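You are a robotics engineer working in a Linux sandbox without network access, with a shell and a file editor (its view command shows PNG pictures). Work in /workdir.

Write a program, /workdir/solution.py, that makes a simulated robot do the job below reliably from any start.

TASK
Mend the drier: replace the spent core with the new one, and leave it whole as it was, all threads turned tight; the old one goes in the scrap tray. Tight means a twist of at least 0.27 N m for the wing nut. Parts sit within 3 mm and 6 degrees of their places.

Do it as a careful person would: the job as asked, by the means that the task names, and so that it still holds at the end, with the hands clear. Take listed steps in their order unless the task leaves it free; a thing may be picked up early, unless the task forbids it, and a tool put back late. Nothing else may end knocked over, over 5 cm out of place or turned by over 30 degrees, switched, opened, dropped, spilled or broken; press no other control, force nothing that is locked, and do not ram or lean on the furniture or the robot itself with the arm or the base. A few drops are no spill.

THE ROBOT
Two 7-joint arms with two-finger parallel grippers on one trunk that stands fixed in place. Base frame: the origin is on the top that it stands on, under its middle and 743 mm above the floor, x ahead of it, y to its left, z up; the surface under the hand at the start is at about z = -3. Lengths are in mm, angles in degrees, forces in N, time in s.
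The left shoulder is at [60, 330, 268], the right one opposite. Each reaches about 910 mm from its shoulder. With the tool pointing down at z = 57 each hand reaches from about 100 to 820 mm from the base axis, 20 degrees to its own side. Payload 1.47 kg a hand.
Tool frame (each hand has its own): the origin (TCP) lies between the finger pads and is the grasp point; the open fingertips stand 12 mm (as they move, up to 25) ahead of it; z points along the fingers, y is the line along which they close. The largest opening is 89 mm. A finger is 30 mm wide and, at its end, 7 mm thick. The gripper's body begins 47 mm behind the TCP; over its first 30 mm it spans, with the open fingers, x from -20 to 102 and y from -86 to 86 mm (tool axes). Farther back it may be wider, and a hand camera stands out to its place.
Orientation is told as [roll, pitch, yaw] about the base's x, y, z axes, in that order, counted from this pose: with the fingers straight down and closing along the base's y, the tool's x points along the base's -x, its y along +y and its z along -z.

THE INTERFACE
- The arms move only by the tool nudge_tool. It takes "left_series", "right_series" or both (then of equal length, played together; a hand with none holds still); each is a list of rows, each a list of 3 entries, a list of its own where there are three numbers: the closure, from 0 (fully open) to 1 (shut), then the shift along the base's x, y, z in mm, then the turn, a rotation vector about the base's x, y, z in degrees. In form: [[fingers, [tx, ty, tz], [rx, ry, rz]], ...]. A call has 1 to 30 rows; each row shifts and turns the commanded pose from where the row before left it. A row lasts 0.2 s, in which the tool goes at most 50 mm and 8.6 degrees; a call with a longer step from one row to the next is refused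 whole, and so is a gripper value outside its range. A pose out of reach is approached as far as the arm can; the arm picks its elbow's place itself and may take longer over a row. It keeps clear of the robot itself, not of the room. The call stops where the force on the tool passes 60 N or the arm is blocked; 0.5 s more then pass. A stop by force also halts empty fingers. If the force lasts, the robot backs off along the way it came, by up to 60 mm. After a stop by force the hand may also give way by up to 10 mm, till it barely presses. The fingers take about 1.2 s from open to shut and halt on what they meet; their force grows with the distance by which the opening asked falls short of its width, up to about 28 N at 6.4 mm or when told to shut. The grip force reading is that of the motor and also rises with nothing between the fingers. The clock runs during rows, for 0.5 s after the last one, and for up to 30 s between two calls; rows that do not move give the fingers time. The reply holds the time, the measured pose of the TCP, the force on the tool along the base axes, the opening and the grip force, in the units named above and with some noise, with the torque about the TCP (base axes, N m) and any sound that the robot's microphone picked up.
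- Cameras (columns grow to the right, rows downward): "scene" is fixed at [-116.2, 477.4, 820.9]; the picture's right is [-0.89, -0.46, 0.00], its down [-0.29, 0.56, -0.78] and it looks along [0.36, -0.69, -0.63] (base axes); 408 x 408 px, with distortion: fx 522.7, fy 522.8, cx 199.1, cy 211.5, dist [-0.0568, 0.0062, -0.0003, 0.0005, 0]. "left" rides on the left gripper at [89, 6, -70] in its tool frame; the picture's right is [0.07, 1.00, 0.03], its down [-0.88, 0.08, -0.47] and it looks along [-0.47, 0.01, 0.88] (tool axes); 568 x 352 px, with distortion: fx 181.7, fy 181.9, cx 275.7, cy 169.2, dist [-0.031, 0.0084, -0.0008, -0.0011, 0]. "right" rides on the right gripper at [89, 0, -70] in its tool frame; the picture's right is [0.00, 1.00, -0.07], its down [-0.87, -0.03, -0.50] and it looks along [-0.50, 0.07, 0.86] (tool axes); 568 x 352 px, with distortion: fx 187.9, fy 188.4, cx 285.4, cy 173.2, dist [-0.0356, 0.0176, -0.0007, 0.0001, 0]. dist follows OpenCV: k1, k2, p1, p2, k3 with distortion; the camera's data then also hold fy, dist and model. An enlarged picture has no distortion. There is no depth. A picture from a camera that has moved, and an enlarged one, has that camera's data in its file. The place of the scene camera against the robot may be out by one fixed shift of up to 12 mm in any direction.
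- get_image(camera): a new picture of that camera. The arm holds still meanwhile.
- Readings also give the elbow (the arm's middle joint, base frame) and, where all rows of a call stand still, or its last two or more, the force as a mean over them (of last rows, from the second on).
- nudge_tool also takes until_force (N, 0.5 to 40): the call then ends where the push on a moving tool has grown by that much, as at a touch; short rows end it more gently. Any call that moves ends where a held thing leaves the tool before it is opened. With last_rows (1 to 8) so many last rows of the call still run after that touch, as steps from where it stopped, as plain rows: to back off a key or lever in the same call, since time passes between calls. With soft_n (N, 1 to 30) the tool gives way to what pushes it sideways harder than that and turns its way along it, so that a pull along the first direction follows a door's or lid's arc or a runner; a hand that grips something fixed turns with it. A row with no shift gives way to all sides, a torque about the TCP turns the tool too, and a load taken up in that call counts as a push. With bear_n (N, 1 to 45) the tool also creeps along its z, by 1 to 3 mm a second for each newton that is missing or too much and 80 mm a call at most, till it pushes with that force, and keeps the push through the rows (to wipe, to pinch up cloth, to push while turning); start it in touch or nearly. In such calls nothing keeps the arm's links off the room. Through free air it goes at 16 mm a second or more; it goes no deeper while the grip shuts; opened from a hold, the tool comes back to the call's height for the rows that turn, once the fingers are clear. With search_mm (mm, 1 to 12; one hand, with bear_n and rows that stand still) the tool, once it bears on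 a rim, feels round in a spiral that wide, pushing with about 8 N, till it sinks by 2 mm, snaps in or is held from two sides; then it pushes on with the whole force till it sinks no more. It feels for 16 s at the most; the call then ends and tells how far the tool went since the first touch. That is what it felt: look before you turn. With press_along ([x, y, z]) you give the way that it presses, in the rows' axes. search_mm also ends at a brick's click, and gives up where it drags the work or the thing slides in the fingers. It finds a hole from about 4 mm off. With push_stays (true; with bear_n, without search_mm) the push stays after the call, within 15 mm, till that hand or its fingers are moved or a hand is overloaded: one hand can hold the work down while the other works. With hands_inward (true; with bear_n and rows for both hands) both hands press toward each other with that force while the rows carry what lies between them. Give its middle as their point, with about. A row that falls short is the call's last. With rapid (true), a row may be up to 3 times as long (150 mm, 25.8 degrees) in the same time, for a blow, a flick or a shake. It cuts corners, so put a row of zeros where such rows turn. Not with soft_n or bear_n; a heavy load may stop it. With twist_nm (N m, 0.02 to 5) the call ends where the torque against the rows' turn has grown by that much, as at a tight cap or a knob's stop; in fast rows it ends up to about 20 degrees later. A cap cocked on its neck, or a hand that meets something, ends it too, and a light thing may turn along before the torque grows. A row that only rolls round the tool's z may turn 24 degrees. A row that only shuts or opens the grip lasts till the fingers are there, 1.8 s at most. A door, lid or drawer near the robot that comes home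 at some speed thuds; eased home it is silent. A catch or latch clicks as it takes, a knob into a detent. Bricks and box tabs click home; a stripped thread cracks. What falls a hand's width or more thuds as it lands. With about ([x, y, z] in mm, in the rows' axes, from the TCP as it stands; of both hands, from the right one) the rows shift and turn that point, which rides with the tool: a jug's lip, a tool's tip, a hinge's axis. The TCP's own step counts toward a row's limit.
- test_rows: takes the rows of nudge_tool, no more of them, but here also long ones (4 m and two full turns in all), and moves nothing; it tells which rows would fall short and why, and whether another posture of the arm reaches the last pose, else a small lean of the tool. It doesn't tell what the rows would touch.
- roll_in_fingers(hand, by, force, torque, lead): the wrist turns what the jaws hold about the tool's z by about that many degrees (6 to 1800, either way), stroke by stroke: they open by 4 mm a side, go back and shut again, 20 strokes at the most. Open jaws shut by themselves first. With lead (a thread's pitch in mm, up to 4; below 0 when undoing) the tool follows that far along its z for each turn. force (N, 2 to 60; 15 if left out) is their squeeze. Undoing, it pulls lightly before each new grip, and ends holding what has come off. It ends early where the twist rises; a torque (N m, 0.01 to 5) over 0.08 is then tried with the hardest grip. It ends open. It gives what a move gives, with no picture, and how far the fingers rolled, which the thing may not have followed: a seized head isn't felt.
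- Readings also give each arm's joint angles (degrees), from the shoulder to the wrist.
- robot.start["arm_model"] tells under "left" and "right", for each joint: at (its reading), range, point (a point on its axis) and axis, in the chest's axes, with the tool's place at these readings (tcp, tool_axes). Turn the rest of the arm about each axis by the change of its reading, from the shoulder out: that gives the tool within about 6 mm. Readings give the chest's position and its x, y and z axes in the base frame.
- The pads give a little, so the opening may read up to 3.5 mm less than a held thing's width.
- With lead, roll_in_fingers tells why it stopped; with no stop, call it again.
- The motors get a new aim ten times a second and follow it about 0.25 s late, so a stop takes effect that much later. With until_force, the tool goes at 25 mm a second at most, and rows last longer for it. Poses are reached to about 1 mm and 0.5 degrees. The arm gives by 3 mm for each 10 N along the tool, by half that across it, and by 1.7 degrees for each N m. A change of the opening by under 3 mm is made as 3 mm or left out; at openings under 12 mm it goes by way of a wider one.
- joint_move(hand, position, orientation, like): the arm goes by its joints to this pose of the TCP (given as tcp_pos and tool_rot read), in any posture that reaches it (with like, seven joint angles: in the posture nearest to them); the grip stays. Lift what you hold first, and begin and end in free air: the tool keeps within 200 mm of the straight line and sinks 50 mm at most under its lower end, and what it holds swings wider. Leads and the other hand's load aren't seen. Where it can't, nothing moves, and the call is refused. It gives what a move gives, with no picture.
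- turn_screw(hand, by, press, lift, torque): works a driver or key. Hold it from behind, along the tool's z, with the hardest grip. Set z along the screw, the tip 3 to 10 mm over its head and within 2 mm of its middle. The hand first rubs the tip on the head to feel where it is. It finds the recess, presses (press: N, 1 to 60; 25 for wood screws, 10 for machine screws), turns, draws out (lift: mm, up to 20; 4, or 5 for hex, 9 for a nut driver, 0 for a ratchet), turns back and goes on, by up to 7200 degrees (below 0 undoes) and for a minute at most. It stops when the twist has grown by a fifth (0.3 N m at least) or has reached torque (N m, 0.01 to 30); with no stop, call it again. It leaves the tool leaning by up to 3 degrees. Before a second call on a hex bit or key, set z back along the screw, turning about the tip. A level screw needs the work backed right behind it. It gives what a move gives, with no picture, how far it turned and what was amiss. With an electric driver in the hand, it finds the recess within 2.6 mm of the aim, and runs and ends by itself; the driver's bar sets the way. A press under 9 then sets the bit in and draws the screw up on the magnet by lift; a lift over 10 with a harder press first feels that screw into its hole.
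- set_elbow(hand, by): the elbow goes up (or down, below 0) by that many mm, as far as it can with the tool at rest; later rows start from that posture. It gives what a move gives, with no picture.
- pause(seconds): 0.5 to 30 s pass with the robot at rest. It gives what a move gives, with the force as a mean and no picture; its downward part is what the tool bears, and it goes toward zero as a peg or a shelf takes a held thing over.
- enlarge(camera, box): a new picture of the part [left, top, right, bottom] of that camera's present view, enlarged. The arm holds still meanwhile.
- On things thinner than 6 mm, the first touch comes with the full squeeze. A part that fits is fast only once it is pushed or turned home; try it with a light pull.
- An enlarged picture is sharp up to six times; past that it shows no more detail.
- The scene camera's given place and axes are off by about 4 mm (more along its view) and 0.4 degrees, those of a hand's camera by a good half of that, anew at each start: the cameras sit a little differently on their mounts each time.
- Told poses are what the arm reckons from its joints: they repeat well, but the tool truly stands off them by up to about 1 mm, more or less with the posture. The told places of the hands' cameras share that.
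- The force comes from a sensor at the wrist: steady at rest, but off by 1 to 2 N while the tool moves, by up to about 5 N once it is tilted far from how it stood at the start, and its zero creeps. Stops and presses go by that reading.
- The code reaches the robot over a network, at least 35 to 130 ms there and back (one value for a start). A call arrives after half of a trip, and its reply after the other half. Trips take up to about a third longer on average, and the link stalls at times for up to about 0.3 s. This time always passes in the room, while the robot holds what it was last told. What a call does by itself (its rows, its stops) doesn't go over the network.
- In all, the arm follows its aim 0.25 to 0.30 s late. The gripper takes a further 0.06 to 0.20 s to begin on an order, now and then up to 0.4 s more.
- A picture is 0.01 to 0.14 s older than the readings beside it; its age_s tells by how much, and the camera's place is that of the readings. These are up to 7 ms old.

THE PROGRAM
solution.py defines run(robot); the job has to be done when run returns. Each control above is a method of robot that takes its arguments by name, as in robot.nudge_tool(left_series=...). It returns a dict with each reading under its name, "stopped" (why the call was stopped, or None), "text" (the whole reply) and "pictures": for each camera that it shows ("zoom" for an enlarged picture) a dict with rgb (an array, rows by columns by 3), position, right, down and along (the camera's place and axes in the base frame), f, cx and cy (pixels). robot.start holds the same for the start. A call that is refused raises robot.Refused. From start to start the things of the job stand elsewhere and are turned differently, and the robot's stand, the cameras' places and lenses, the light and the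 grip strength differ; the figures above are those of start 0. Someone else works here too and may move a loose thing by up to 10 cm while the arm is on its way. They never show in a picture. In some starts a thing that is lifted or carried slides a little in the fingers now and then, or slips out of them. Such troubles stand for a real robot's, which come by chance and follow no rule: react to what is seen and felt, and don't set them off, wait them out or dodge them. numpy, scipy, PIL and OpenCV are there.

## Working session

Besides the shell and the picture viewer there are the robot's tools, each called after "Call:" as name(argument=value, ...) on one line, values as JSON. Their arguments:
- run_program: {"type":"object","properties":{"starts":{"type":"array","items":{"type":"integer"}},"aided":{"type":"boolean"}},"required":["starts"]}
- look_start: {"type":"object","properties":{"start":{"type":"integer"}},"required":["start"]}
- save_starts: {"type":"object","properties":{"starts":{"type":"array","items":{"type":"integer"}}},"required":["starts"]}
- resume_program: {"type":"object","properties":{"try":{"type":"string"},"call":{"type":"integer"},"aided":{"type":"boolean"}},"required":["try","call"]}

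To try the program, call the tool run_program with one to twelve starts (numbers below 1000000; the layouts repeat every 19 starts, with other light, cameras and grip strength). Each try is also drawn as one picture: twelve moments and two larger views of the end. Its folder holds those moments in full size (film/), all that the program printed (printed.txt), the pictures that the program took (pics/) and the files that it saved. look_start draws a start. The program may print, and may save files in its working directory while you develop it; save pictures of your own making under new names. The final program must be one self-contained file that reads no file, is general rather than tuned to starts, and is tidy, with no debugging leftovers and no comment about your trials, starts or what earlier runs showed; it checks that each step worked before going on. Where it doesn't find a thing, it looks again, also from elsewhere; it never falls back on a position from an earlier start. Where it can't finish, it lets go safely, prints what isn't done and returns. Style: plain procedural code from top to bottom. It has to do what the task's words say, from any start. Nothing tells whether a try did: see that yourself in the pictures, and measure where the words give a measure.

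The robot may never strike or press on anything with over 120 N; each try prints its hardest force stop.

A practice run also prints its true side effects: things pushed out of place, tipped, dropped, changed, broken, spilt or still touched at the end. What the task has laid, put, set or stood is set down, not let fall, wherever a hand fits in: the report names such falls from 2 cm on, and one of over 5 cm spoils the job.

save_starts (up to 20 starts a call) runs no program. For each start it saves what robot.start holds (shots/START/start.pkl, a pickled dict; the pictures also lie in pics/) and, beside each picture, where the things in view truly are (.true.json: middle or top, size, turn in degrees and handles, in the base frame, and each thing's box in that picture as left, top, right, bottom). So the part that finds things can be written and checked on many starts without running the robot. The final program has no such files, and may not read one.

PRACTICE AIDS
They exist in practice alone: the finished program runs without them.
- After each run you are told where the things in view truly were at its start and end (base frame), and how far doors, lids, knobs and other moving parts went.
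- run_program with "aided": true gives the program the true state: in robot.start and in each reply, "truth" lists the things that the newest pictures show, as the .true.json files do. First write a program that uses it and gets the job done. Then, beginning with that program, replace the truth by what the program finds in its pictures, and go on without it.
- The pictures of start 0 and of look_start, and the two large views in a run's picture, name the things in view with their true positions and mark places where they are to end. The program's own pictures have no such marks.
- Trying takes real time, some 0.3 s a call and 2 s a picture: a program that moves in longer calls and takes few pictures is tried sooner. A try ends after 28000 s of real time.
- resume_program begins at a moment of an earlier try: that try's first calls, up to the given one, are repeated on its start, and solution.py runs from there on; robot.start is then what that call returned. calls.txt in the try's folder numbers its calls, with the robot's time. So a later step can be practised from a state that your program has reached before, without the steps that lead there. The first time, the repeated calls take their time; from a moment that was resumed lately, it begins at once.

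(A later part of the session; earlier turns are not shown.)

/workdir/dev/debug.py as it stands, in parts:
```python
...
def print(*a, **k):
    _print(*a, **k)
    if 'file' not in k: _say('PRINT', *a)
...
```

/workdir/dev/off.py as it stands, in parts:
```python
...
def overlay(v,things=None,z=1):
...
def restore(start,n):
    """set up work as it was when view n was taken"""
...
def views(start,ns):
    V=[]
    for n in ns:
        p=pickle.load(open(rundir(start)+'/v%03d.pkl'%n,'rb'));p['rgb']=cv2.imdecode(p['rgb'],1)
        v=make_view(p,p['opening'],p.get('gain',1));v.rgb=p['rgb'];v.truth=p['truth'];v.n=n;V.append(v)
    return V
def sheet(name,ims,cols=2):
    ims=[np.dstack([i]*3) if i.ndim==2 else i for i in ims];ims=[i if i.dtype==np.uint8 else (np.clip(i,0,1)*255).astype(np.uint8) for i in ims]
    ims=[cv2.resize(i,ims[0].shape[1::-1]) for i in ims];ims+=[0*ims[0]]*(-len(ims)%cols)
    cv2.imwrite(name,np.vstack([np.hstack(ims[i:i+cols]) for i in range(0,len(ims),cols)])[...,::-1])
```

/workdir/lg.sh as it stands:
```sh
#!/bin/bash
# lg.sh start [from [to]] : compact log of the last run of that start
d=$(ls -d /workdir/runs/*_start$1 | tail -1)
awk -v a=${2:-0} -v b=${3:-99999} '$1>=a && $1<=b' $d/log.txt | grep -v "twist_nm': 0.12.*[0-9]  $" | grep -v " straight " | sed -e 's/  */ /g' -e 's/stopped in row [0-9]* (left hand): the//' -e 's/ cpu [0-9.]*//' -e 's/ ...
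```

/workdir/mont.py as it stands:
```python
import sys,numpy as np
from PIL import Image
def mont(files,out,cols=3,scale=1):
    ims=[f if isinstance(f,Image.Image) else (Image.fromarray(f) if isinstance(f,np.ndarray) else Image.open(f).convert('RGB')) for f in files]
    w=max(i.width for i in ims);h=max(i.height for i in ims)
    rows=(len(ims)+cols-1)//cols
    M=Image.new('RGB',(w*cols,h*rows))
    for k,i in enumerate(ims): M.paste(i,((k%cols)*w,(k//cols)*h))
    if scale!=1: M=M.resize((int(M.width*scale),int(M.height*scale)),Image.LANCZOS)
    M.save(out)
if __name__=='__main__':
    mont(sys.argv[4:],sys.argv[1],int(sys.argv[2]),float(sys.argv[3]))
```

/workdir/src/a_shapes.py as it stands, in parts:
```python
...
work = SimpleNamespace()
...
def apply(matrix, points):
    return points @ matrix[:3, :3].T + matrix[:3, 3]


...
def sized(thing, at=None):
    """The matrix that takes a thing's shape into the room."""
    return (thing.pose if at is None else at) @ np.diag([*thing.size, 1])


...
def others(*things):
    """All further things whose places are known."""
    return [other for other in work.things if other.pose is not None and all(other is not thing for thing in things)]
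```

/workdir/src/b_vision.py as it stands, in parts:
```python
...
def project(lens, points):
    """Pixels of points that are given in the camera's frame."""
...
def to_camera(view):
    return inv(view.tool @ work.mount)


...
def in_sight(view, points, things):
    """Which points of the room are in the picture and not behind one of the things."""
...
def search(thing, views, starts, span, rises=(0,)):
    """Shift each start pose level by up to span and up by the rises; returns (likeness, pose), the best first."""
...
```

Call:
run_program(starts=[1,2,4,6,7,8,9,12,14,15,16,17], aided=true)

```text
start 1: the program ran to its end; ended at 1592 s after 976 calls; force stops 0; side effects: none; picture: runs/020_start1/film.png
truly, at the start (base frame, mm): new core middle [63.0, -168.0, 39.0], turned -174.0 degrees; drier shell middle [167.0, -75.0, 110.0], turned -84.0 degrees; wing nut middle [161.0, -15.0, 167.0], turned -84.0 degrees; wing nut middle [173.0, -135.0, 167.0], turned -84.0 degrees; scrap tray top [312.0, 83.0, 1.0], turned -92.0 degrees; leaflet middle [433.0, -306.0, 126.0], turned -80.0 degrees; scrap tray middle [312.0, 83.0, 15.0], turned -92.0 degrees
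truly, at the end (base frame, mm): drier shell middle [167.0, -76.0, 110.0], turned -84.0 degrees; wing nut middle [161.0, -15.0, 167.0], turned -152.0 degrees; wing nut middle [173.0, -135.0, 167.0], turned 8.0 degrees; spent core middle [342.0, 102.0, 28.0], turned 1.0 degrees; scrap tray top [312.0, 83.0, 1.0], turned -92.0 degrees; leaflet middle [433.0, -306.0, 126.0], turned -80.0 degrees
Mishap: the wing nut has slipped.
Mishap: the spent core has slipped.
Mishap: the spring plate has slipped.
The drier is mended.

start 2: the program ran to its end; ended at 1361 s after 842 calls; force stops 0; side effects: none; picture: runs/020_start2/film.png
truly, at the start (base frame, mm): new core middle [382.0, -66.0, 36.0], turned 81.0 degrees; drier shell middle [266.0, -28.0, 109.0], turned -97.0 degrees; wing nut middle [273.0, 33.0, 166.0], turned -97.0 degrees; wing nut middle [259.0, -89.0, 166.0], turned -97.0 degrees; scrap tray top [356.0, 223.0, -2.0], turned -102.0 degrees; scrap tray middle [356.0, 223.0, 11.0], turned -102.0 degrees
truly, at the end (base frame, mm): drier shell middle [266.0, -29.0, 109.0], turned -96.0 degrees; wing nut middle [273.0, 33.0, 166.0], turned -8.0 degrees; wing nut middle [259.0, -89.0, 166.0], turned -43.0 degrees; spent core middle [356.0, 224.0, 40.0], turned -76.0 degrees; scrap tray top [356.0, 223.0, -2.0], turned -102.0 degrees; leaflet middle [436.0, -455.0, 123.0], turned -81.0 degrees
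Mishap: the wing nut has slipped.
Mishap: the shell has slipped.
Mishap: the new core has slipped.
The drier is mended.

start 4: the program ran to its end; ended at 2677 s after 1902 calls; force stops 0; side effects: none; picture: runs/020_start4/film.png
truly, at the start (base frame, mm): new core middle [450.0, 45.0, 33.0], turned 167.0 degrees; drier shell middle [335.0, -53.0, 103.0], turned -86.0 degrees; wing nut middle [331.0, 7.0, 160.0], turned 7.0 degrees; wing nut middle [340.0, -113.0, 160.0], turned -86.0 degrees; scrap tray top [228.0, 129.0, -5.0], turned -40.0 degrees; scrap tray middle [228.0, 129.0, 9.0], turned -40.0 degrees
truly, at the end (base frame, mm): spring plate middle [130.0, -34.0, 10.0], turned 15.0 degrees; drier shell middle [355.0, 295.0, 62.0], turned -80.0 degrees; wing nut middle [188.0, -113.0, 4.0], turned -117.0 degrees; spent core middle [335.0, -52.0, 74.0], turned -86.0 degrees; scrap tray top [228.0, 129.0, -5.0], turned -40.0 degrees
Mishap: the spring plate has slipped.
Mishap: the spring plate is not where it was.
Mishap: the spring plate is not where it was.
Mishap: the spring plate is not where it was.
Mishap: the spring plate is not where it was.
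Mishap: the spring plate is not where it was.
Mishap: the spring plate is not where it was.
Mishap: the spring plate is not where it was.
Mishap: the spring plate is not where it was.
Mishap: the spring plate is not where it was.
Mishap: the spring plate is not where it was.
Mishap: the spring plate is not where it was.
Mishap: the spring plate is not where it was.
Mishap: the spring plate is not where it was.
Mishap: the spring plate is not where it was.
Stopped: the job does not get on. Not done: set the spring plate aside; put the spent core in the scrap tray; put the new core in its place; put the spring plate in its place; put the shell in its place; put a wing nut on; tighten a wing nut; put a wing nut on; tighten a wing nut.

start 6: the program ran to its end; ended at 1512 s after 933 calls; force stops 0; side effects: none; picture: runs/020_start6/film.png
truly, at the start (base frame, mm): new core middle [260.0, -168.0, 37.0], turned 17.0 degrees; drier shell middle [306.0, -5.0, 108.0], turned -96.0 degrees; wing nut middle [312.0, 55.0, 165.0], turned -96.0 degrees; wing nut middle [300.0, -65.0, 166.0], turned -81.0 degrees; scrap tray top [249.0, 299.0, 0.0], turned -90.0 degrees; leaflet middle [542.0, -288.0, 126.0], turned -90.0 degrees; scrap tray middle [249.0, 299.0, 14.0], turned -90.0 degrees
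truly, at the end (base frame, mm): drier shell middle [307.0, -6.0, 108.0], turned -96.0 degrees; wing nut middle [312.0, 55.0, 165.0], turned -54.0 degrees; wing nut middle [300.0, -65.0, 165.0], turned 102.0 degrees; spent core middle [250.0, 299.0, 41.0], turned -80.0 degrees
Mishap: the wing nut has slipped.
Mishap: the new core has slipped.
Mishap: the spring plate is not where it was.
The drier is mended.

start 7: the program ran to its end; ended at 1433 s after 885 calls; force stops 0; side effects: none; picture: runs/020_start7/film.png
truly, at the start (base frame, mm): new core middle [124.0, -155.0, 38.0], turned 23.0 degrees; drier shell middle [275.0, -88.0, 108.0], turned -90.0 degrees; wing nut middle [275.0, -29.0, 166.0], turned 35.0 degrees; wing nut middle [275.0, -148.0, 164.0], turned -90.0 degrees; scrap tray top [199.0, 151.0, 1.0], turned -137.0 degrees; leaflet middle [506.0, -259.0, 133.0], turned -100.0 degrees; scrap tray middle [199.0, 151.0, 14.0], turned -137.0 degrees
truly, at the end (base frame, mm): drier shell middle [275.0, -89.0, 108.0], turned -90.0 degrees; wing nut middle [275.0, -29.0, 164.0], turned 89.0 degrees; wing nut middle [275.0, -148.0, 164.0], turned -101.0 degrees; spent core middle [202.0, 150.0, 42.0], turned -77.0 degrees; scrap tray top [199.0, 151.0, 1.0], turned -137.0 degrees
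Mishap: the wing nut has slipped.
Mishap: the shell has slipped.
Mishap: the spring plate is not where it was.
Mishap: the wing nut has slipped.
The drier is mended.

start 8: the program ran to its end; ended at 1857 s after 1367 calls; force stops 1, the hardest at 75 N; side effects: none; picture: runs/020_start8/film.png
truly, at the start (base frame, mm): new core middle [201.0, -180.0, 30.0], turned -115.0 degrees; drier shell middle [303.0, -58.0, 97.0], turned -97.0 degrees; wing nut middle [310.0, -2.0, 151.0], turned -158.0 degrees; wing nut middle [296.0, -115.0, 152.0], turned 122.0 degrees; scrap tray top [396.0, 208.0, -5.0], turned -101.0 degrees; scrap tray middle [396.0, 208.0, 8.0], turned -101.0 degrees; leaflet middle [431.0, -481.0, 118.0], turned -115.0 degrees
truly, at the end (base frame, mm): new core middle [394.0, 196.0, 34.0], turned 19.0 degrees; drier shell middle [304.0, -58.0, 97.0], turned -97.0 degrees; wing nut middle [310.0, -2.0, 151.0], turned -162.0 degrees; wing nut middle [296.0, -115.0, 150.0], turned -102.0 degrees; scrap tray top [376.0, 224.0, -5.0], turned -98.0 degrees; leaflet middle [431.0, -481.0, 118.0], turned -115.0 degrees
Mishap: the wing nut has slipped.
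Mishap: the new core has slipped.
Mishap: the hand was stopped in row 18 (left hand): the force on the tool passed its limit at 75 N (the readings are from after the stop); the commanded pose is now the measured one.
Mishap: the spring plate has slipped.
Mishap: the wing nut has slipped.
The drier is mended.

start 9: the program ran to its end; ended at 1418 s after 895 calls; force stops 0; side effects: none; picture: runs/020_start9/film.png
truly, at the start (base frame, mm): new core middle [83.0, -137.0, 38.0], turned 137.0 degrees; drier shell middle [245.0, -89.0, 108.0], turned -89.0 degrees; wing nut middle [244.0, -30.0, 164.0], turned -157.0 degrees; wing nut middle [245.0, -148.0, 163.0], turned -89.0 degrees; scrap tray top [213.0, 185.0, 1.0], turned -39.0 degrees; leaflet middle [466.0, -427.0, 132.0], turned -100.0 degrees
truly, at the end (base frame, mm): drier shell middle [244.0, -90.0, 108.0], turned -90.0 degrees; wing nut middle [244.0, -30.0, 163.0], turned 80.0 degrees; wing nut middle [245.0, -148.0, 163.0], turned -112.0 degrees; spent core middle [215.0, 182.0, 42.0], turned 40.0 degrees; scrap tray top [213.0, 185.0, 1.0], turned -39.0 degrees
Mishap: the spent core has slipped.
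Mishap: the hand cannot get at the spent core.
Mishap: the wing nut has slipped.
The drier is mended.

start 12: the program ran to its end; ended at 2215 s after 1274 calls; force stops 0; side effects: none; picture: runs/020_start12/film.png
truly, at the start (base frame, mm): new core middle [445.0, 14.0, 36.0], turned 29.0 degrees; drier shell middle [325.0, 8.0, 104.0], turned -86.0 degrees; wing nut middle [321.0, 66.0, 158.0], turned -86.0 degrees; wing nut middle [329.0, -50.0, 159.0], turned -78.0 degrees; scrap tray top [445.0, 299.0, 0.0], turned -63.0 degrees; leaflet middle [534.0, -286.0, 123.0], turned -107.0 degrees; scrap tray middle [445.0, 299.0, 13.0], turned -63.0 degrees
truly, at the end (base frame, mm): new core middle [326.0, 7.0, 76.0], turned -113.0 degrees; spring plate middle [326.0, 7.0, 123.0], turned -52.0 degrees; drier shell middle [190.0, 131.0, 49.0], turned -95.0 degrees; wing nut middle [325.0, 190.0, 8.0], turned -100.0 degrees; wing nut middle [190.0, -51.0, 8.0], turned 61.0 degrees; spent core middle [436.0, 267.0, 25.0], turned 24.0 degrees; scrap tray top [441.0, 290.0, 0.0], turned -63.0 degrees; scrap tray middle [441.0, 290.0, 13.0], turned -63.0 degrees
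Mishap: the spring plate has slipped.
Mishap: the spring plate has slipped.
Mishap: the hand has fallen short of its target.
Mishap: the spent core is not where it was.
Mishap: the spent core has slipped.
Mishap: the shell has slipped.
Stopped: cannot find the shell. Not done: put the shell in its place; put a wing nut on; tighten a wing nut; put a wing nut on; tighten a wing nut.

start 14: the program ran to its end; ended at 1276 s after 643 calls; force stops 0; side effects: svc shell was dropped, not set down; picture: runs/020_start14/film.png
truly, at the start (base frame, mm): new core middle [100.0, -42.0, 38.0], turned 151.0 degrees; drier shell middle [254.0, -97.0, 108.0], turned -92.0 degrees; wing nut middle [256.0, -37.0, 164.0], turned -92.0 degrees; wing nut middle [252.0, -156.0, 165.0], turned -69.0 degrees; scrap tray top [262.0, 138.0, 1.0], turned -106.0 degrees; leaflet middle [420.0, -275.0, 131.0], turned -93.0 degrees; scrap tray middle [262.0, 138.0, 14.0], turned -106.0 degrees
truly, at the end (base frame, mm): new core middle [359.0, -110.0, 23.0], turned 113.0 degrees; spring plate middle [454.0, -9.0, 20.0], turned 38.0 degrees; drier shell middle [448.0, -10.0, 31.0], turned -73.0 degrees; wing nut middle [196.0, 0.0, 9.0], turned -120.0 degrees; wing nut middle [432.0, 69.0, 9.0], turned -120.0 degrees; spent core middle [262.0, 137.0, 42.0], turned -80.0 degrees; scrap tray top [262.0, 138.0, 1.0], turned -106.0 degrees; scrap tray middle [262.0, 138.0, 14.0], turned -106.0 degrees
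Mishap: the wing nut has slipped.
Mishap: the shell has slipped.
Stopped: cannot find the spring plate. Not done: put the shell in its place; put a wing nut on; tighten a wing nut; put a wing nut on; tighten a wing nut.

start 15: the program ran to its end; ended at 1261 s after 865 calls; force stops 0; side effects: none; picture: runs/020_start15/film.png
truly, at the start (base frame, mm): new core middle [253.0, -313.0, 40.0], turned -24.0 degrees; drier shell middle [333.0, -104.0, 113.0], turned -85.0 degrees; wing nut middle [328.0, -43.0, 173.0], turned 106.0 degrees; wing nut middle [339.0, -166.0, 171.0], turned -85.0 degrees; scrap tray top [421.0, 125.0, 1.0], turned -99.0 degrees; scrap tray middle [421.0, 125.0, 14.0], turned -99.0 degrees; leaflet middle [522.0, -329.0, 121.0], turned -93.0 degrees
truly, at the end (base frame, mm): drier shell middle [334.0, -105.0, 113.0], turned -86.0 degrees; wing nut middle [328.0, -43.0, 171.0], turned 50.0 degrees; wing nut middle [339.0, -166.0, 171.0], turned 146.0 degrees; spent core middle [418.0, 123.0, 44.0], turned -80.0 degrees; scrap tray middle [421.0, 125.0, 14.0], turned -99.0 degrees
Mishap: the new core has slipped.
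Mishap: the new core has been moved.
Mishap: the wing nut has slipped.
The drier is mended.

start 16: the program ran to its end; ended at 1453 s after 898 calls; force stops 0; side effects: none; picture: runs/020_start16/film.png
truly, at the start (base frame, mm): new core middle [259.0, -305.0, 35.0], turned -72.0 degrees; drier shell middle [275.0, -93.0, 108.0], turned -91.0 degrees; wing nut middle [277.0, -31.0, 168.0], turned -133.0 degrees; wing nut middle [274.0, -154.0, 165.0], turned -91.0 degrees; scrap tray top [334.0, 187.0, -3.0], turned -94.0 degrees; leaflet middle [533.0, -299.0, 130.0], turned -97.0 degrees; scrap tray middle [334.0, 187.0, 11.0], turned -94.0 degrees
truly, at the end (base frame, mm): 
Mishap: the spent core has slipped.
Mishap: the shell has slipped.
The drier is mended.

start 17: the program ran to its end; ended at 2114 s after 1550 calls; force stops 1, the hardest at 60 N; side effects: none; picture: runs/020_start17/film.png
truly, at the start (base frame, mm): new core middle [393.0, -138.0, 38.0], turned 68.0 degrees; drier shell middle [216.0, -118.0, 109.0], turned -85.0 degrees; wing nut middle [211.0, -58.0, 168.0], turned 124.0 degrees; wing nut middle [221.0, -179.0, 165.0], turned -85.0 degrees; scrap tray top [367.0, 108.0, 0.0], turned -59.0 degrees; scrap tray middle [367.0, 108.0, 14.0], turned -59.0 degrees
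truly, at the end (base frame, mm): drier shell middle [216.0, -119.0, 109.0], turned -85.0 degrees; wing nut middle [236.0, 54.0, 8.0], turned -120.0 degrees; wing nut middle [130.0, 39.0, 8.0], turned 109.0 degrees; scrap tray middle [367.0, 108.0, 14.0], turned -59.0 degrees
Mishap: the spring plate has slipped.
Mishap: the shell has slipped.
Mishap: the wing nut has slipped.
Stopped: the job does not get on. Not done: put a wing nut on; tighten a wing nut; put a wing nut on; tighten a wing nut.
```

```bash
cd /workdir; W=165 ./lg.sh 8 0 3000 | grep -A75 "DROP ('new" | grep -v "identify -> 0.[1-9].* \(shell\|wing nut\|spring plate\)" | head -60
```

```text
 511.9 DROP ('new core', 1, 'across', 0.8) [202.9 -45.6 106.8]
 520.1 PRINT Mishap: the new core has slipped.
 523.9 MOVED wing nut [[443.0, -40.0, 3.0], [160.0, -82.0, 3.0]] [151.0, -139.0, 3.0] -107.0 0
 538.2 identify -> 0.36 scrap tray [394.8 208.2 8. ] foot -7.7 yaw 79.0 tilt 0.0 | true [396, 208, 8] foot -9.0 yaw -101.0 tilt 0 v72-73 q 0.95 l 0.38 c343
 555.2 identify -> 0.31 spent core [393.5 208.7 34. ] foot -5.1 yaw 99.4 tilt 0.2 | true [394, 209, 34] foot -5.0 yaw -80.0 tilt 0 v77-78 q 0.83 l 0.38 c357
 566.3 identify -> 0.0 wing nut [159.8 -80.7 3. ] foot -9.0 yaw 60.3 tilt 0.1 | true [151, -139, 3] foot -9.0 yaw -107.0 tilt 0 v80-81 q 0.20 l 0.00 c366
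 566.3 identify -> 0.0 wing nut [159.8 -80.7 3. ] foot -9.0 yaw 60.3 tilt 0.1 | true [151, -139, 3] foot -9.0 yaw -107.0 tilt 0 v80-81 q 0.23 l 0.01 c366
 576.2 identify -> 0.0 scrap tray [394.8 208.2 8. ] foot -7.7 yaw 79.0 tilt 0.0 | true [396, 208, 8] foot -9.0 yaw -101.0 tilt 0 v82-82 q 0.34 l 0.00 c369
 608.5 identify -> 0.26 new core [192.2 -13.7 15.1] foot 15.1 yaw -100.4 tilt 90.1 | true [193, -15, 16] foot -17.0 yaw -101.0 tilt 90 v89-90 q 0.75 l 0.36 c390
 615.7 identify -> 0.22 new core [192.4 -14.5 16. ] foot 15.2 yaw -100.7 tilt 88.8 | true [193, -15, 16] foot -17.0 yaw -101.0 tilt 90 v91-92 q 0.67 l 0.33 c396
 615.7 hunt -> True new core [192.4 -14.5 16. ] foot 15.2 yaw -100.7 tilt 88.8 | true [193, -15, 16] foot -17.0 yaw -101.0 tilt 90 v85-92 c396
 666.0 hunt -> True wing nut [150.5 -137.8 3.7] foot -8.2 yaw 73.1 tilt 0.5 | true [151, -139, 3] foot -9.0 yaw -107.0 tilt 0 v93-100 c417
 673.5 still_there -> True new core [191.9 -14.3 16. ] foot 15.2 yaw -100.1 tilt 88.8 | true [193, -15, 16] foot -17.0 yaw -101.0 tilt 90 v103-103 q 0.72 l 0.13 c424
 680.9 pick -> None new core [191.9 -14.3 16. ] foot 15.2 yaw -100.1 tilt 88.8 | true [193, -15, 16] foot -17.0 yaw -101.0 tilt 90 v101-103 c429
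 680.9 tool [188.4 -13.8 23.6] yaw -10 lean [3.7 19.6] wrist -146 w 49.1
 691.4 look_in_hand -> True new core [220.7 221.4 58.7] foot 24.4 yaw -20.1 tilt 28.7 | true [221, 221, 58] foot 8.0 yaw 7.0 tilt 28 v105-105 grip [-43.1 0. -8.2] [5
 694.3 . {'until_force': 5} [221.3, 224.6, 45.1] 66.0 F [2.5, 0.0, -0.4] Tz -0.34 w 48.3 the force on the tool changed by as much 
 694.3 lower_onto -> None new core [220. 220. 36.6] foot 2.0 yaw -20.3 tilt 28.0 | true [221, 221, 58] foot 8.0 yaw 7.0 tilt 28 v104-105 c435
 694.3 tool [221.3 224.6 45.1] yaw 67 lean [-74.8 31. ] wrist -176 w 48.3
 696.3 x left hand would fall short: row 13, 14 (row 13: the arm would meet the robot's body; short by 75.0 mm and 0.0 degrees; another pos
 696.3 x left hand would fall short: row 13, 14, 15, 16 (row 13: the arm would meet the robot's body; short by 75.0 mm and 0.0 degrees; ano
 696.3 x left hand would fall short: row 13, 14, 15 (row 13: the arm would meet the robot's body; short by 75.0 mm and 0.0 degrees; another
 696.3 x left hand would fall short: row 13, 14, 15, 16 (row 13: the arm would meet the robot's body; short by 75.0 mm and 0.0 degrees; ano
 696.3 x left hand would fall short: row 13, 14, 15, 16, 17, 18, 19 (row 13: the arm would meet the robot's body; short by 75.0 mm and 0.0 
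 696.3 x left hand would fall short: row 13, 14, 15, 16, 17, 18, 20 (row 13: the arm would meet the robot's body; short by 92.0 mm and 0.0 
 706.9 . {} [231.4, 227.8, 57.2] 165.5 F [2.0, 0.4, -1.4] Tz -0.27 w 59.9 the force on the tool passed its limit a 
 706.9 PRINT Mishap: the hand was  force on the tool passed its limit at 75 N (the readings are from after the stop); the commanded pose is now the measured one.
 714.0 elbow [-200.1, 302.1, 411.1] [3.2, -67.0, 54.2, 149.4, 48.4, 86.4, -2.5]
 715.5 MOVED spent core [[394.0, 209.0, 34.0]] [343.0, 230.0, 34.0] -69.0 0
 715.5 MOVED scrap tray [[396.0, 208.0, 8.0]] [376.0, 224.0, 8.0] -98.0 0
 729.4 identify -> 0.11 scrap tray [379.2 221.7 8.2] foot -7.6 yaw 79.0 tilt 0.0 | true [376, 224, 8] foot -9.0 yaw -98.0 tilt 0 v109-110 q 0.46 l 0.24 c510
 729.4 identify -> 0.19 scrap tray [374.1 222. 7.9] foot -7.9 yaw 80.9 tilt 0.0 | true [376, 224, 8] foot -9.0 yaw -98.0 tilt 0 v109-110 q 0.62 l 0.30 c510
 753.4 identify -> 0.0 new core [220. 220. 36.6] foot 2.0 yaw -20.3 tilt 28.0 | true [135, 243, 15] foot -18.0 yaw 66.0 tilt 90 v114-115 q 0.21 l 0.02 c529
 753.4 identify -> 0.0 new core [220. 220. 36.6] foot 2.0 yaw -20.3 tilt 28.0 | true [135, 243, 15] foot -18.0 yaw 66.0 tilt 90 v114-115 q 0.22 l 0.02 c529
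 762.5 identify -> 0.0 spent core [393.5 208.7 34. ] foot -5.1 yaw 99.4 tilt 0.2 | true [343, 230, 34] foot -5.0 yaw -69.0 tilt 0 v117-118 q 0.22 l 0.01 c537
 762.5 identify -> 0.0 spent core [393.5 208.7 34. ] foot -5.1 yaw 99.4 tilt 0.2 | true [343, 230, 34] foot -5.0 yaw -69.0 tilt 0 v117-118 q 0.33 l 0.03 c537
 808.7 identify -> 0.28 new core [342.1 230.7 34. ] foot -5.1 yaw 0.4 tilt 0.1 | true [135, 243, 15] foot -18.0 yaw 66.0 tilt 90 v129-130 q 0.94 l 0.30 c570
 815.5 identify -> 0.29 new core [342. 230.7 33.1] foot -6.0 yaw 0.0 tilt 0.3 | true [135, 243, 15] foot -18.0 yaw 66.0 tilt 90 v131-132 q 0.83 l 0.35 c576
 815.5 hunt -> True new core [342. 230.7 33.1] foot -6.0 yaw 0.0 tilt 0.3 | true [135, 243, 15] foot -18.0 yaw 66.0 tilt 90 v125-132 c576
 847.1 identify -> 0.23 spent core [133.8 245.4 14.1] foot 13.6 yaw 66.1 tilt 89.2 | true [343, 230, 34] foot -5.0 yaw -69.0 tilt 0 v137-138 q 0.74 l 0.31 c596
 851.0 identify -> 0.0 new core [342. 230.7 33.1] foot -6.0 yaw 0.0 tilt 0.3 | true [135, 243, 15] foot -18.0 yaw 66.0 tilt 90 v139-139 q 0.40 l 0.01 c599
 851.0 identify -> 0.0 shell [146. 53.9 60.4] foot -8.5 yaw 80.3 tilt 0.2 | true [147, 53, 58] foot -9.0 yaw -100.0 tilt 0 v139-139 q 0.29 l 0.00 c599
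 865.3 identify -> 0.2 spent core [133.6 245.2 15.2] foot 15.2 yaw 66.0 tilt 90.1 | true [343, 230, 34] foot -5.0 yaw -69.0 tilt 0 v140-142 q 0.72 l 0.28 c610
 865.3 hunt -> True spent core [133.6 245.2 15.2] foot 15.2 yaw 66.0 tilt 90.1 | true [343, 230, 34] foot -5.0 yaw -69.0 tilt 0 v133-142 c610
 872.6 identify -> 0.0 shell [146. 53.9 60.4] foot -8.5 yaw 80.3 tilt 0.2 | true [147, 53, 58] foot -9.0 yaw -100.0 tilt 0 v144-144 q 0.30 l 0.01 c615
 874.4 still_there -> True spent core [133.1 243.3 15.2] foot 15.2 yaw 65.8 tilt 90.1 | true [343, 230, 34] foot -5.0 yaw -69.0 tilt 0 v145-145 q 0.66 l 0.27 c617
 882.4 pick -> None spent core [133.1 243.3 15.2] foot 15.2 yaw 65.8 tilt 90.1 | true [343, 230, 34] foot -5.0 yaw -69.0 tilt 0 v143-145 c623
 882.4 tool [143.2 239.3 23.4] yaw 156 lean [9.5 22.5] wrist -5 w 48.3
 893.3 elbow [336.0, 315.1, 377.9] [1.7, 58.2, 7.3, 71.2, 29.8, 106.2, -148.2]
 893.3 MOVED new core [[135.0, 243.0, 15.0]] [493.0, 133.0, 40.0] -58.0 91
 893.3 look_in_hand -> True spent core [488.2 130.9 40.2] foot 1.1 yaw -59.6 tilt 0.3 | true [343, 230, 34] foot -5.0 yaw -69.0 tilt 0 v147-147 grip [-50.9 -0.2 32.9
 895.4 lower_onto -> None spent core [490. 130. 29.8] foot -9.3 yaw -60.0 tilt 0.0 | true [343, 230, 34] foot -5.0 yaw -69.0 tilt 0 v146-147 c629
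 895.4 tool [496.2 134.9 37.2] yaw 30 lean [-32.3 56.7] wrist -149 w 48.3
 904.6 MOVED new core [[492.0, 133.0, 40.0]] [494.0, 133.0, 15.0] -60.0 90
 907.8 identify -> 0.0 spent core [490. 130. 29.8] foot -9.3 yaw -60.0 tilt 0.0 | true [343, 230, 34] foot -5.0 yaw -69.0 tilt 0 v148-149 q 0.34 l 0.02 c638
 907.8 identify -> 0.25 spent core [492.7 133.4 14.7] foot 14.6 yaw -59.6 tilt 89.9 | true [343, 230, 34] foot -5.0 yaw -69.0 tilt 0 v148-149 q 0.69 l 0.37 c638
 913.1 identify -> 0.0 new core [342. 230.7 33.1] foot -6.0 yaw 0.0 tilt 0.3 | true [494, 133, 15] foot -18.0 yaw -60.0 tilt 90 v150-150 q 0.40 l 0.04 c641
 915.0 still_there -> True spent core [493.5 133.7 14.7] foot 14.6 yaw -59.5 tilt 89.9 | true [343, 230, 34] foot -5.0 yaw -69.0 tilt 0 v151-151 q 0.70 l 0.22 c643
 922.9 pick -> None spent core [493.5 133.7 14.7] foot 14.6 yaw -59.5 tilt 89.9 | true [343, 230, 34] foot -5.0 yaw -69.0 tilt 0 v150-151 c649
 922.9 tool [486.8 128.8 22.3] yaw 31 lean [7.6 -12.8] wrist -92 w 48.1
```

```bash
cd /workdir && W=185 ./lg.sh 17 0 3000 | grep -A70 "DROP ('wing" | grep -v "identify -> 0.[1-9].* \(shell\|spring plate\|scrap\|spent\)" | head -42; grep -B3 -A3 "passed its" runs/020_start17/log.txt | cut -c1-200
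```

```text
 785.5 DROP ('wing nut', 3, 'across', 0.5) [125.3 -67.2 140.5]
 794.1 PRINT Mishap: the wing nut has slipped.
 823.0 identify -> 0.34 wing nut [235.3 54.5 9. ] foot -3.7 yaw -119.8 tilt 0.4 | true [236, 54, 8] foot -4.0 yaw -120.0 tilt 0 v122-123 q 0.92 l 0.37 c541
 867.5 identify -> 0.19 wing nut [102.8 -46.6 4.3] foot 17.0 yaw 134.4 tilt 179.7 | true [145, 54, 8] foot -4.0 yaw -120.0 tilt 0 v128-129 q 0.76 l 0.26 c557
 876.6 identify -> 0.24 wing nut [103. -46. 8.4] foot 21.1 yaw 134.5 tilt 179.8 | true [145, 54, 8] foot -4.0 yaw -120.0 tilt 0 v130-131 q 0.76 l 0.32 c563
 876.6 hunt -> True wing nut [103. -46. 8.4] foot 21.1 yaw 134.5 tilt 179.8 | true [145, 54, 8] foot -4.0 yaw -120.0 tilt 0 v124-131 c563
 887.4 still_there -> True wing nut [102.4 -46.3 8.4] foot 21.2 yaw 134.5 tilt 179.8 | true [145, 54, 8] foot -4.0 yaw -120.0 tilt 0 v133-133 q 0.73 l 0.29 c569
 894.7 pick -> None wing nut [102.4 -46.3 8.4] foot 21.2 yaw 134.5 tilt 179.8 | true [145, 54, 8] foot -4.0 yaw -120.0 tilt 0 v132-133 c575
 894.7 tool [105. -43.7 23.9] yaw -136 lean [-14.1 14.2] wrist 69 w 40.7
 899.2 look_in_hand -> True wing nut [130.4 40.5 30.5] foot 43.2 yaw 119.8 tilt 179.4 | true [131, 40, 30] foot 18.0 yaw 120.0 tilt 180 v135-135 grip [-2. 0.1 3.2] [20.3 -0.2] q 0.60 l 
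 901.4 . {'until_force': 5} [133.5, 41.1, 23.8] -150.5 F [0.9, 0.2, 1.2] Tz 0.0 w 40.7 the force on the tool changed by as much 
 901.4 lower_onto -> None wing nut [130. 40. 8.6] foot 21.3 yaw 119.5 tilt 180.0 | true [131, 40, 30] foot 18.0 yaw 120.0 tilt 180 v134-135 c580
 901.4 tool [133.5 41.1 23.8] yaw -150 lean [-10. 17.4] wrist 54 w 40.7
 902.6 put_nut_on -> None wing nut [130. 40. 8.6] foot 21.3 yaw 119.5 tilt 180.0 | true [131, 40, 30] foot 18.0 yaw 120.0 tilt 180 v132-135 c581
 915.3 identify -> 0.27 wing nut [130.5 40.6 8.9] foot 21.6 yaw 119.7 tilt 179.8 | true [131, 40, 30] foot 18.0 yaw 120.0 tilt 180 v137-138 q 0.78 l 0.35 c592
 920.7 identify -> 0.0 scrap tray [365.1 110. 14.4] foot -2.4 yaw 121.3 tilt 0.0 | true [367, 108, 14] foot -4.0 yaw -59.0 tilt 0 v139-139 q 0.23 l 0.01 c595
 923.6 still_there -> True wing nut [130.1 40.7 8.9] foot 21.6 yaw 119.7 tilt 179.8 | true [131, 40, 30] foot 18.0 yaw 120.0 tilt 180 v141-141 q 0.72 l 0.28 c599
 929.0 pick -> None wing nut [130.1 40.7 8.9] foot 21.6 yaw 119.7 tilt 179.8 | true [131, 40, 30] foot 18.0 yaw 120.0 tilt 180 v139-141 c602
 929.0 tool [130.3 40.6 20.2] yaw -150 lean [-0. 0.] wrist 106 w 40.3
 931.5 look_in_hand -> True wing nut [130.8 40.1 30.2] foot 42.9 yaw 111.7 tilt 178.9 | true [130, 40, 30] foot 17.0 yaw 112.0 tilt 180 v143-143 grip [1.3 0. -1.9] [-1.1 0.1] q 0.75 l 0
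 933.7 . {'until_force': 5} [129.5, 39.8, 20.1] -157.9 F [0.4, 0.3, 0.7] Tz 0.02 w 40.3 the force on the tool changed by as much 
 933.7 lower_onto -> None wing nut [130. 40. 8.6] foot 21.3 yaw 112.1 tilt 180.0 | true [130, 40, 30] foot 17.0 yaw 112.0 tilt 180 v142-143 c607
 933.7 tool [129.5 39.8 20.1] yaw -158 lean [0.1 0. ] wrist 98 w 40.3
 934.9 put_nut_on -> None wing nut [130. 40. 8.6] foot 21.3 yaw 112.1 tilt 180.0 | true [130, 40, 30] foot 17.0 yaw 112.0 tilt 180 v139-143 c608
 944.3 identify -> 0.25 wing nut [129.7 40.2 9.1] foot 21.8 yaw 111.8 tilt 179.8 | true [130, 40, 30] foot 17.0 yaw 112.0 tilt 180 v144-145 q 0.76 l 0.33 c616
 950.9 identify -> 0.0 scrap tray [365.1 110. 14.4] foot -2.4 yaw 121.3 tilt 0.0 | true [367, 108, 14] foot -4.0 yaw -59.0 tilt 0 v146-146 q 0.18 l 0.00 c619
 953.6 still_there -> True wing nut [130.1 40.2 9.1] foot 21.8 yaw 111.9 tilt 179.8 | true [130, 40, 30] foot 17.0 yaw 112.0 tilt 180 v148-148 q 0.77 l 0.29 c623
 959.4 pick -> None wing nut [130.1 40.2 9.1] foot 21.8 yaw 111.9 tilt 179.8 | true [130, 40, 30] foot 17.0 yaw 112.0 tilt 180 v146-148 c627
 959.4 tool [129.6 40.7 20.5] yaw -158 lean [-0.3 -0.3] wrist 94 w 40.3
 961.6 look_in_hand -> True wing nut [131.3 39.8 30.6] foot 43.3 yaw 104.4 tilt 178.8 | true [131, 39, 30] foot 17.0 yaw 105.0 tilt 180 v150-150 grip [1.3 0.2 -1.5] [-1.4 -0.5] q 0.71 l
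 963.7 . {'until_force': 5} [130.1, 39.2, 20.1] -165.3 F [0.4, 0.4, 0.2] Tz 0.03 w 40.3 the force on the tool changed by as much 
 963.7 lower_onto -> None wing nut [130. 40. 8.6] foot 21.3 yaw 104.5 tilt 180.0 | true [131, 39, 30] foot 17.0 yaw 105.0 tilt 180 v149-150 c632
 963.7 tool [130.1 39.2 20.1] yaw -165 lean [-0.1 -0.2] wrist 87 w 40.3
 964.9 put_nut_on -> None wing nut [130. 40. 8.6] foot 21.3 yaw 104.5 tilt 180.0 | true [131, 39, 30] foot 17.0 yaw 105.0 tilt 180 v146-150 c633
 973.8 identify -> 0.28 wing nut [129.7 39.5 9.4] foot 22.1 yaw 104.6 tilt 179.7 | true [131, 39, 30] foot 17.0 yaw 105.0 tilt 180 v151-152 q 0.78 l 0.35 c641
 981.2 identify -> 0.0 scrap tray [365.1 110. 14.4] foot -2.4 yaw 121.3 tilt 0.0 | true [367, 108, 14] foot -4.0 yaw -59.0 tilt 0 v153-153 q 0.28 l 0.01 c644
 984.1 still_there -> True wing nut [130.4 39.5 9.4] foot 22.1 yaw 104.5 tilt 179.7 | true [131, 39, 30] foot 17.0 yaw 105.0 tilt 180 v155-155 q 0.79 l 0.29 c648
 990.7 pick -> None wing nut [130.4 39.5 9.4] foot 22.1 yaw 104.5 tilt 179.7 | true [131, 39, 30] foot 17.0 yaw 105.0 tilt 180 v153-155 c653
 990.7 tool [130.5 39.6 20.2] yaw -166 lean [0.1 0.2] wrist 89 w 40.3
 993.6 look_in_hand -> True wing nut [130.2 41. 30.4] foot 43.1 yaw 101.5 tilt 179.4 | true [130, 40, 30] foot 17.0 yaw 102.0 tilt 179 v157-157 grip [0.8 -0. -2. ] [-0.9 0.2] q 0.71 l 0
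 995.7 . {'until_force': 5} [129.7, 40.8, 20.1] -168.3 F [0.0, 1.0, 1.6] Tz 0.01 w 40.3 the force on the tool changed by as much 
 995.7 lower_onto -> None wing nut [130. 40. 8.6] foot 21.3 yaw 101.7 tilt 180.0 | true [130, 40, 30] foot 17.0 yaw 102.0 tilt 179 v156-157 c658
1856.0   pick -> None wing nut [128.9  39.6   9. ] foot 21.7 yaw 98.8 tilt 179.4 | true [130, 39, 8] foot -4.0 yaw 99.0 tilt 180 v349-351   c1345 cpu 3.1
1856.0     tool [129.3  39.6  20.2] yaw -171 lean [-0.   0.1] wrist 83 w 40.3
1858.7    look_in_hand -> True wing nut [130.9  40.3  30.4] foot 43.1 yaw 96.3 tilt 179.1 | true [131, 40, 30] foot 17.0 yaw 97.0 tilt 179 v353-353 grip [ 1.2  0.1 -1.7] [-0.8 -0.3] q 0.75 l 0.21 c134
1860.7    . {'until_force': 5} [129.9, 40.9, 20.3] -173.5 F [0.0, -0.3, -0.6] Tz 0.03 w 40.3 the force on the tool passed its limit a 
1860.7   lower_onto -> None wing nut [130.   40.    8.6] foot 21.3 yaw 96.7 tilt 180.0 | true [131, 40, 30] foot 17.0 yaw 97.0 tilt 179 v352-353   c1350 cpu 1.7
1860.7     tool [129.9  40.9  20.3] yaw -174 lean [-0.6 -0.1] wrist 81 w 40.3
1861.9  put_nut_on -> None wing nut [130.   40.    8.6] foot 21.3 yaw 96.7 tilt 180.0 | true [131, 40, 30] foot 17.0 yaw 97.0 tilt 179 v349-353   c1351 cpu 4.9
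```

```bash
cd /workdir && W=170 ./lg.sh 4 0 1000 | grep -A70 "DROP" | grep "plate" | head -12; echo; W=170 ./lg.sh 12 0 3000 | grep -A300 "DROP" | grep "PRINT\|DROP\|MOVED\|tool \[\|shell\|spent.*tilt [1-9][0-9]\|still_there -> F" | sed -n '8,62p'
```

```text
 420.3 DROP ('spring plate', 1, 'across', 0.2) [284.1 -43.9 172.9]
 429.1 PRINT Mishap: the spring plate has slipped.
 537.6 identify -> 0.0 spring plate [470. -192. 10.2] foot 18.2 yaw -100.0 tilt 121.0 | true [176, -78, 11] foot -22.0 yaw -73.0 tilt 118 v63-64 q 0.36 l 0.05 c350
 548.5 identify -> 0.0 spring plate [84. -250. 10.2] foot 18.2 yaw 180.0 tilt 121.0 | true [176, -78, 11] foot -22.0 yaw -73.0 tilt 118 v65-66 q 0.27 l 0.08 c357
 557.2 identify -> 0.0 spring plate [474. -156. 10.2] foot 18.2 yaw -90.0 tilt 121.0 | true [176, -78, 11] foot -22.0 yaw -73.0 tilt 118 v67-68 q 0.26 l 0.07 c363
 557.2 identify -> 0.0 spring plate [470. -192. 10.2] foot 18.2 yaw -100.0 tilt 121.0 | true [176, -78, 11] foot -22.0 yaw -73.0 tilt 118 v63-64 q 0.47 l 0.14 c363
 557.2 identify -> 0.0 spring plate [84. -250. 10.2] foot 18.2 yaw 180.0 tilt 121.0 | true [176, -78, 11] foot -22.0 yaw -73.0 tilt 118 v65-66 q 0.27 l 0.12 c363
 557.2 identify -> 0.0 spring plate [474. -156. 10.2] foot 18.2 yaw -90.0 tilt 121.0 | true [176, -78, 11] foot -22.0 yaw -73.0 tilt 118 v67-68 q 0.31 l 0.12 c363
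 557.2 hunt -> False spring plate [474. -156. 10.2] foot 18.2 yaw -90.0 tilt 121.0 | true [176, -78, 11] foot -22.0 yaw -73.0 tilt 118 v59-68 c363
 623.4 identify -> 0.0 spring plate [132. -322. 10.2] foot 18.2 yaw 100.0 tilt 121.0 | true [176, -78, 11] foot -22.0 yaw -73.0 tilt 118 v73-74 q 0.24 l 0.12 c383
 632.9 identify -> 0.0 spring plate [94. -252. 10.2] foot 18.2 yaw 180.0 tilt 121.0 | true [176, -78, 11] foot -22.0 yaw -73.0 tilt 118 v75-76 q 0.26 l 0.08 c389
 650.7 identify -> 0.0 spring plate [476. -182. 10.2] foot 18.2 yaw -100.0 tilt 121.0 | true [176, -78, 11] foot -22.0 yaw -73.0 tilt 118 v77-78 q 0.35 l 0.06 c421

 563.0 MOVED spent core [[326.0, 8.0, 76.0]] [221.0, 46.0, 36.0] -85.0 0
 566.6 identify -> 0.27 shell [145. 54.6 66.2] foot -3.9 yaw 80.0 tilt 0.1 | true [145, 54, 64] foot -4.0 yaw -100.0 tilt 0 v67-68 q 0.85 l 0.31 c331
 616.6 identify -> 0.0 shell [145. 54.6 66.2] foot -3.9 yaw 80.0 tilt 0.1 | true [145, 54, 64] foot -4.0 yaw -100.0 tilt 0 v79-79 q 0.47 l 0.01 c366
1048.3 tool [444.6 15.2 82.2] yaw 87 lean [0.1 0.3] wrist -56 w 49.7
1053.3 PRINT Mishap: the hand has fallen short of its target.
1056.2 MOVED new core [[445.0, 14.0, 36.0]] [492.0, 113.0, 36.0] 61.0 0
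1057.6 tool [490.8 117.3 42.5] yaw 121 lean [0.4 0.5] wrist -39 w 49.1
1067.9 identify -> 0.28 shell [145. 54.6 65.9] foot -4.2 yaw 80.1 tilt 0.2 | true [145, 54, 64] foot -4.0 yaw -100.0 tilt 0 v138-139 q 0.86 l 0.32 c697
1126.8 identify -> 0.0 shell [145. 54.6 65.9] foot -4.2 yaw 80.1 tilt 0.2 | true [145, 54, 64] foot -4.0 yaw -100.0 tilt 0 v152-152 q 0.35 l 0.01 c737
1239.8 tool [494.2 111.5 83.6] yaw 120 lean [8.4 5.4] wrist -23 w 49.1
1247.6 MOVED new core [[492.0, 114.0, 36.0]] [494.0, 35.0, 29.0] 154.0 77
1250.3 tool [469.3 0.8 33.7] yaw -122 lean [39.1 -28.4] wrist 143 w 49.1
1260.1 MOVED new core [[494.0, 35.0, 29.0]] [493.0, 36.0, 21.0] 147.0 90
1332.7 tool [222.3 45.2 106.1] yaw -1 lean [1.1 0.8] wrist -120 w 25.6
1337.8 identify -> 0.0 shell [145. 54.6 65.9] foot -4.2 yaw 80.1 tilt 0.2 | true [145, 54, 64] foot -4.0 yaw -100.0 tilt 0 v187-187 q 0.31 l 0.00 c843
1340.9 tool [235.5 -155.6 34.3] yaw 0 lean [0.1 -0.1] wrist -109 w 25.6
1358.1 still_there -> False spent core [221.4 46.9 37.5] foot -2.3 yaw 0.5 tilt 0.5 | true [221, 46, 36] foot -4.0 yaw -85.0 tilt 0 v193-193 q 0.37 l 0.14 c860
1358.1 PRINT Mishap: the spent core is not where it was.
1367.2 identify -> 0.29 shell [145. 54.4 65.8] foot -4.2 yaw 80.1 tilt 0.1 | true [145, 54, 64] foot -4.0 yaw -100.0 tilt 0 v194-195 q 0.86 l 0.33 c868
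1480.6 tool [221.2 47.1 69.8] yaw 160 lean [0.2 0.2] wrist 28 w 50.0
1487.2 DROP ('spent core', 1, 'across', 0.95) [446.2 296.8 119.1]
1496.3 PRINT Mishap: the spent core has slipped.
1501.4 MOVED scrap tray [[445.0, 299.0, 13.0]] [441.0, 290.0, 13.0] -63.0 0
1507.8 identify -> 0.29 shell [145. 54.5 65.7] foot -4.4 yaw 80.0 tilt 0.1 | true [145, 54, 64] foot -4.0 yaw -100.0 tilt 0 v223-224 q 0.85 l 0.33 c966
1554.2 identify -> 0.0 shell [145. 54.5 65.7] foot -4.4 yaw 80.0 tilt 0.1 | true [145, 54, 64] foot -4.0 yaw -100.0 tilt 0 v236-236 q 0.46 l 0.01 c1002
1588.9 identify -> 0.23 spent core [436.3 268. 24.8] foot 25.4 yaw 22.7 tilt 90.8 | true [436, 267, 25] foot -9.0 yaw 24.0 tilt 90 v243-244 q 0.66 l 0.34 c1022
1596.6 identify -> 0.22 spent core [435.7 268.4 25. ] foot 26.7 yaw 23.5 tilt 92.4 | true [436, 267, 25] foot -9.0 yaw 24.0 tilt 90 v245-246 q 0.65 l 0.33 c1028
1596.6 hunt -> True spent core [435.7 268.4 25. ] foot 26.7 yaw 23.5 tilt 92.4 | true [436, 267, 25] foot -9.0 yaw 24.0 tilt 90 v239-246 c1028
1613.0 tool [498.5 44.5 28.6] yaw -124 lean [-12.3 8. ] wrist 74 w 49.1
1625.8 tool [495. 43.1 49.1] yaw 50 lean [-57.5 47.5] wrist -117 w 49.1
1656.4 tool [477.2 22.1 70.3] yaw 150 lean [-0.1 0.5] wrist 4 w 50.4
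1662.2 tool [325.8 9. 110.3] yaw 104 lean [-0.1 -0. ] wrist -26 w 50.4
1683.3 tool [235.5 -156. 35.3] yaw -150 lean [-0.2 0.3] wrist 109 w 25.9
1690.6 tool [326. 7.9 147. ] yaw -120 lean [-0.2 0.2] wrist 109 w 25.9
1708.3 still_there -> True shell [144.9 54.4 65.7] foot -4.4 yaw 80.0 tilt 0.1 | true [145, 54, 64] foot -4.0 yaw -100.0 tilt 0 v266-266 q 0.80 l 0.23 c1108
1716.2 pick -> None shell [144.9 54.4 65.7] foot -4.4 yaw 80.0 tilt 0.1 | true [145, 54, 64] foot -4.0 yaw -100.0 tilt 0 v265-266 c1114
1716.2 tool [144.3 54.2 134. ] yaw 170 lean [-0.5 0.1] wrist 51 w 22.0
1722.5 PRINT Mishap: the shell has slipped.
1769.1 identify -> 0.0 shell [138.5 122.1 29.2] foot 29.2 yaw 90.0 tilt 90.0 | true [190, 131, 49] foot -39.0 yaw -95.0 tilt 70 v271-272 q 0.22 l 0.02 c1134
1777.9 identify -> 0.0 shell [192. 132.6 29.3] foot 29.3 yaw 170.0 tilt 90.0 | true [190, 131, 49] foot -39.0 yaw -95.0 tilt 70 v273-274 q 0.23 l 0.05 c1140
1792.9 identify -> 0.0 shell [132.6 161.7 29.3] foot 29.3 yaw 80.0 tilt 90.0 | true [190, 131, 49] foot -39.0 yaw -95.0 tilt 70 v275-276 q 0.15 l 0.02 c1151
1792.9 identify -> 0.0 shell [138.5 122.1 29.2] foot 29.2 yaw 90.0 tilt 90.0 | true [190, 131, 49] foot -39.0 yaw -95.0 tilt 70 v271-272 q 0.23 l 0.04 c1151
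1792.9 identify -> 0.0 shell [192. 132.6 29.3] foot 29.3 yaw 170.0 tilt 90.0 | true [190, 131, 49] foot -39.0 yaw -95.0 tilt 70 v273-274 q 0.28 l 0.07 c1151
1792.9 identify -> 0.0 shell [132.6 161.7 29.3] foot 29.3 yaw 80.0 tilt 90.0 | true [190, 131, 49] foot -39.0 yaw -95.0 tilt 70 v275-276 q 0.22 l 0.04 c1151
1792.9 hunt -> False shell [132.6 161.7 29.3] foot 29.3 yaw 80.0 tilt 90.0 | true [190, 131, 49] foot -39.0 yaw -95.0 tilt 70 v267-276 c1151
1868.7 identify -> 0.0 shell [141.5 125.1 29.2] foot 29.2 yaw 90.0 tilt 90.0 | true [190, 131, 49] foot -39.0 yaw -95.0 tilt 70 v281-282 q 0.19 l 0.03 c1167
1877.4 identify -> 0.0 shell [184. 127.2 29.3] foot 29.3 yaw 180.0 tilt 90.0 | true [190, 131, 49] foot -39.0 yaw -95.0 tilt 70 v283-284 q 0.24 l 0.06 c1173
1886.0 identify -> 0.0 shell [210.1 130.5 29.2] foot 29.2 yaw -90.0 tilt 90.0 | true [190, 131, 49] foot -39.0 yaw -95.0 tilt 70 v285-286 q 0.21 l 0.06 c1179
1886.0 identify -> 0.0 shell [141.5 125.1 29.2] foot 29.2 yaw 90.0 tilt 90.0 | true [190, 131, 49] foot -39.0 yaw -95.0 tilt 70 v281-282 q 0.28 l 0.03 c1179
1886.0 identify -> 0.0 shell [184. 127.2 29.3] foot 29.3 yaw 180.0 tilt 90.0 | true [190, 131, 49] foot -39.0 yaw -95.0 tilt 70 v283-284 q 0.42 l 0.12 c1179
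1886.0 identify -> 0.0 shell [210.1 130.5 29.2] foot 29.2 yaw -90.0 tilt 90.0 | true [190, 131, 49] foot -39.0 yaw -95.0 tilt 70 v285-286 q 0.37 l 0.11 c1179
1886.0 hunt -> False shell [210.1 130.5 29.2] foot 29.2 yaw -90.0 tilt 90.0 | true [190, 131, 49] foot -39.0 yaw -95.0 tilt 70 v277-286 c1179
1963.1 identify -> 0.0 shell [186.5 146.1 29.2] foot 29.2 yaw 180.0 tilt 90.0 | true [190, 131, 49] foot -39.0 yaw -95.0 tilt 70 v291-292 q 0.28 l 0.06 c1195
1971.7 identify -> 0.0 shell [176.8 106.1 65.7] foot -4.4 yaw 90.0 tilt 0.0 | true [190, 131, 49] foot -39.0 yaw -95.0 tilt 70 v293-294 q 0.27 l 0.06 c1201
1982.1 identify -> 0.0 shell [138.9 145.7 29.3] foot 29.3 yaw 80.0 tilt 90.0 | true [190, 131, 49] foot -39.0 yaw -95.0 tilt 70 v295-296 q 0.24 l 0.03 c1208
```

```bash
cd /workdir && cat > dev/h4.py <<'EOF'
exec(open('/workdir/dev/off.py').read())
import re
for d in sorted(glob.glob('runs/0[12][90]_start*')):
    s=d[5:];out={'new core':[],'spent core':[]}
    for l in open(d+'/log.txt'):
        m=re.search(r'identify -> (0\.\d+) (spent core|new core) \[(.*?)\].* tilt (\S+) \| true \[(.*?)\].* v(\d+)-(\d+)',l)
        if not m or float(m[1])<0.16 or m[6]==m[7]: continue
        if norm(np.array(m[3].split(),float)-np.array(m[5].split(','),float))>8: continue
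        lying=float(m[4])>45
        if sum(('L' in o)==lying for o in out[m[2]])>=2: continue
        n=int(m[7])
        try: restore(s,n+1)
        except Exception: continue
        t=[t for t in work.things if t.name==m[2]][0]
        if t.pose is None: continue
        px=[]
        for v in views(s,[int(m[6]),n]):
            P=apply(sized(t),t.shape.cloud);P=P[in_sight(v,P,others()+v.fingers)]
            u=project(v.lens,apply(to_camera(v),P)).round().astype(int);px.append((v.image/work.grey)[u[:,1],u[:,0]])
        px=np.vstack(px);out[m[2]].append('%d/%d%s'%(*(100*np.percentile(px[:,1],[50,80])),'L'*lying))
    print(s,' '.join(out['new core']),'|',' '.join(out['spent core']))
restore('020_start8',148);ims=[overlay(v,[]) for v in views('020_start8',[145,147,105,129])]
sheet('/tmp/a.png',ims,2)
EOF
python3 dev/h4.py
```

```text
Traceback (most recent call last):
  File "/workdir/dev/h4.py", line 5, in <module>
    for l in open(d+'/log.txt'):
             ~~~~^^^^^^^^^^^^^^
FileNotFoundError: [Errno 2] No such file or directory: 'runs/010_start10/log.txt'
```

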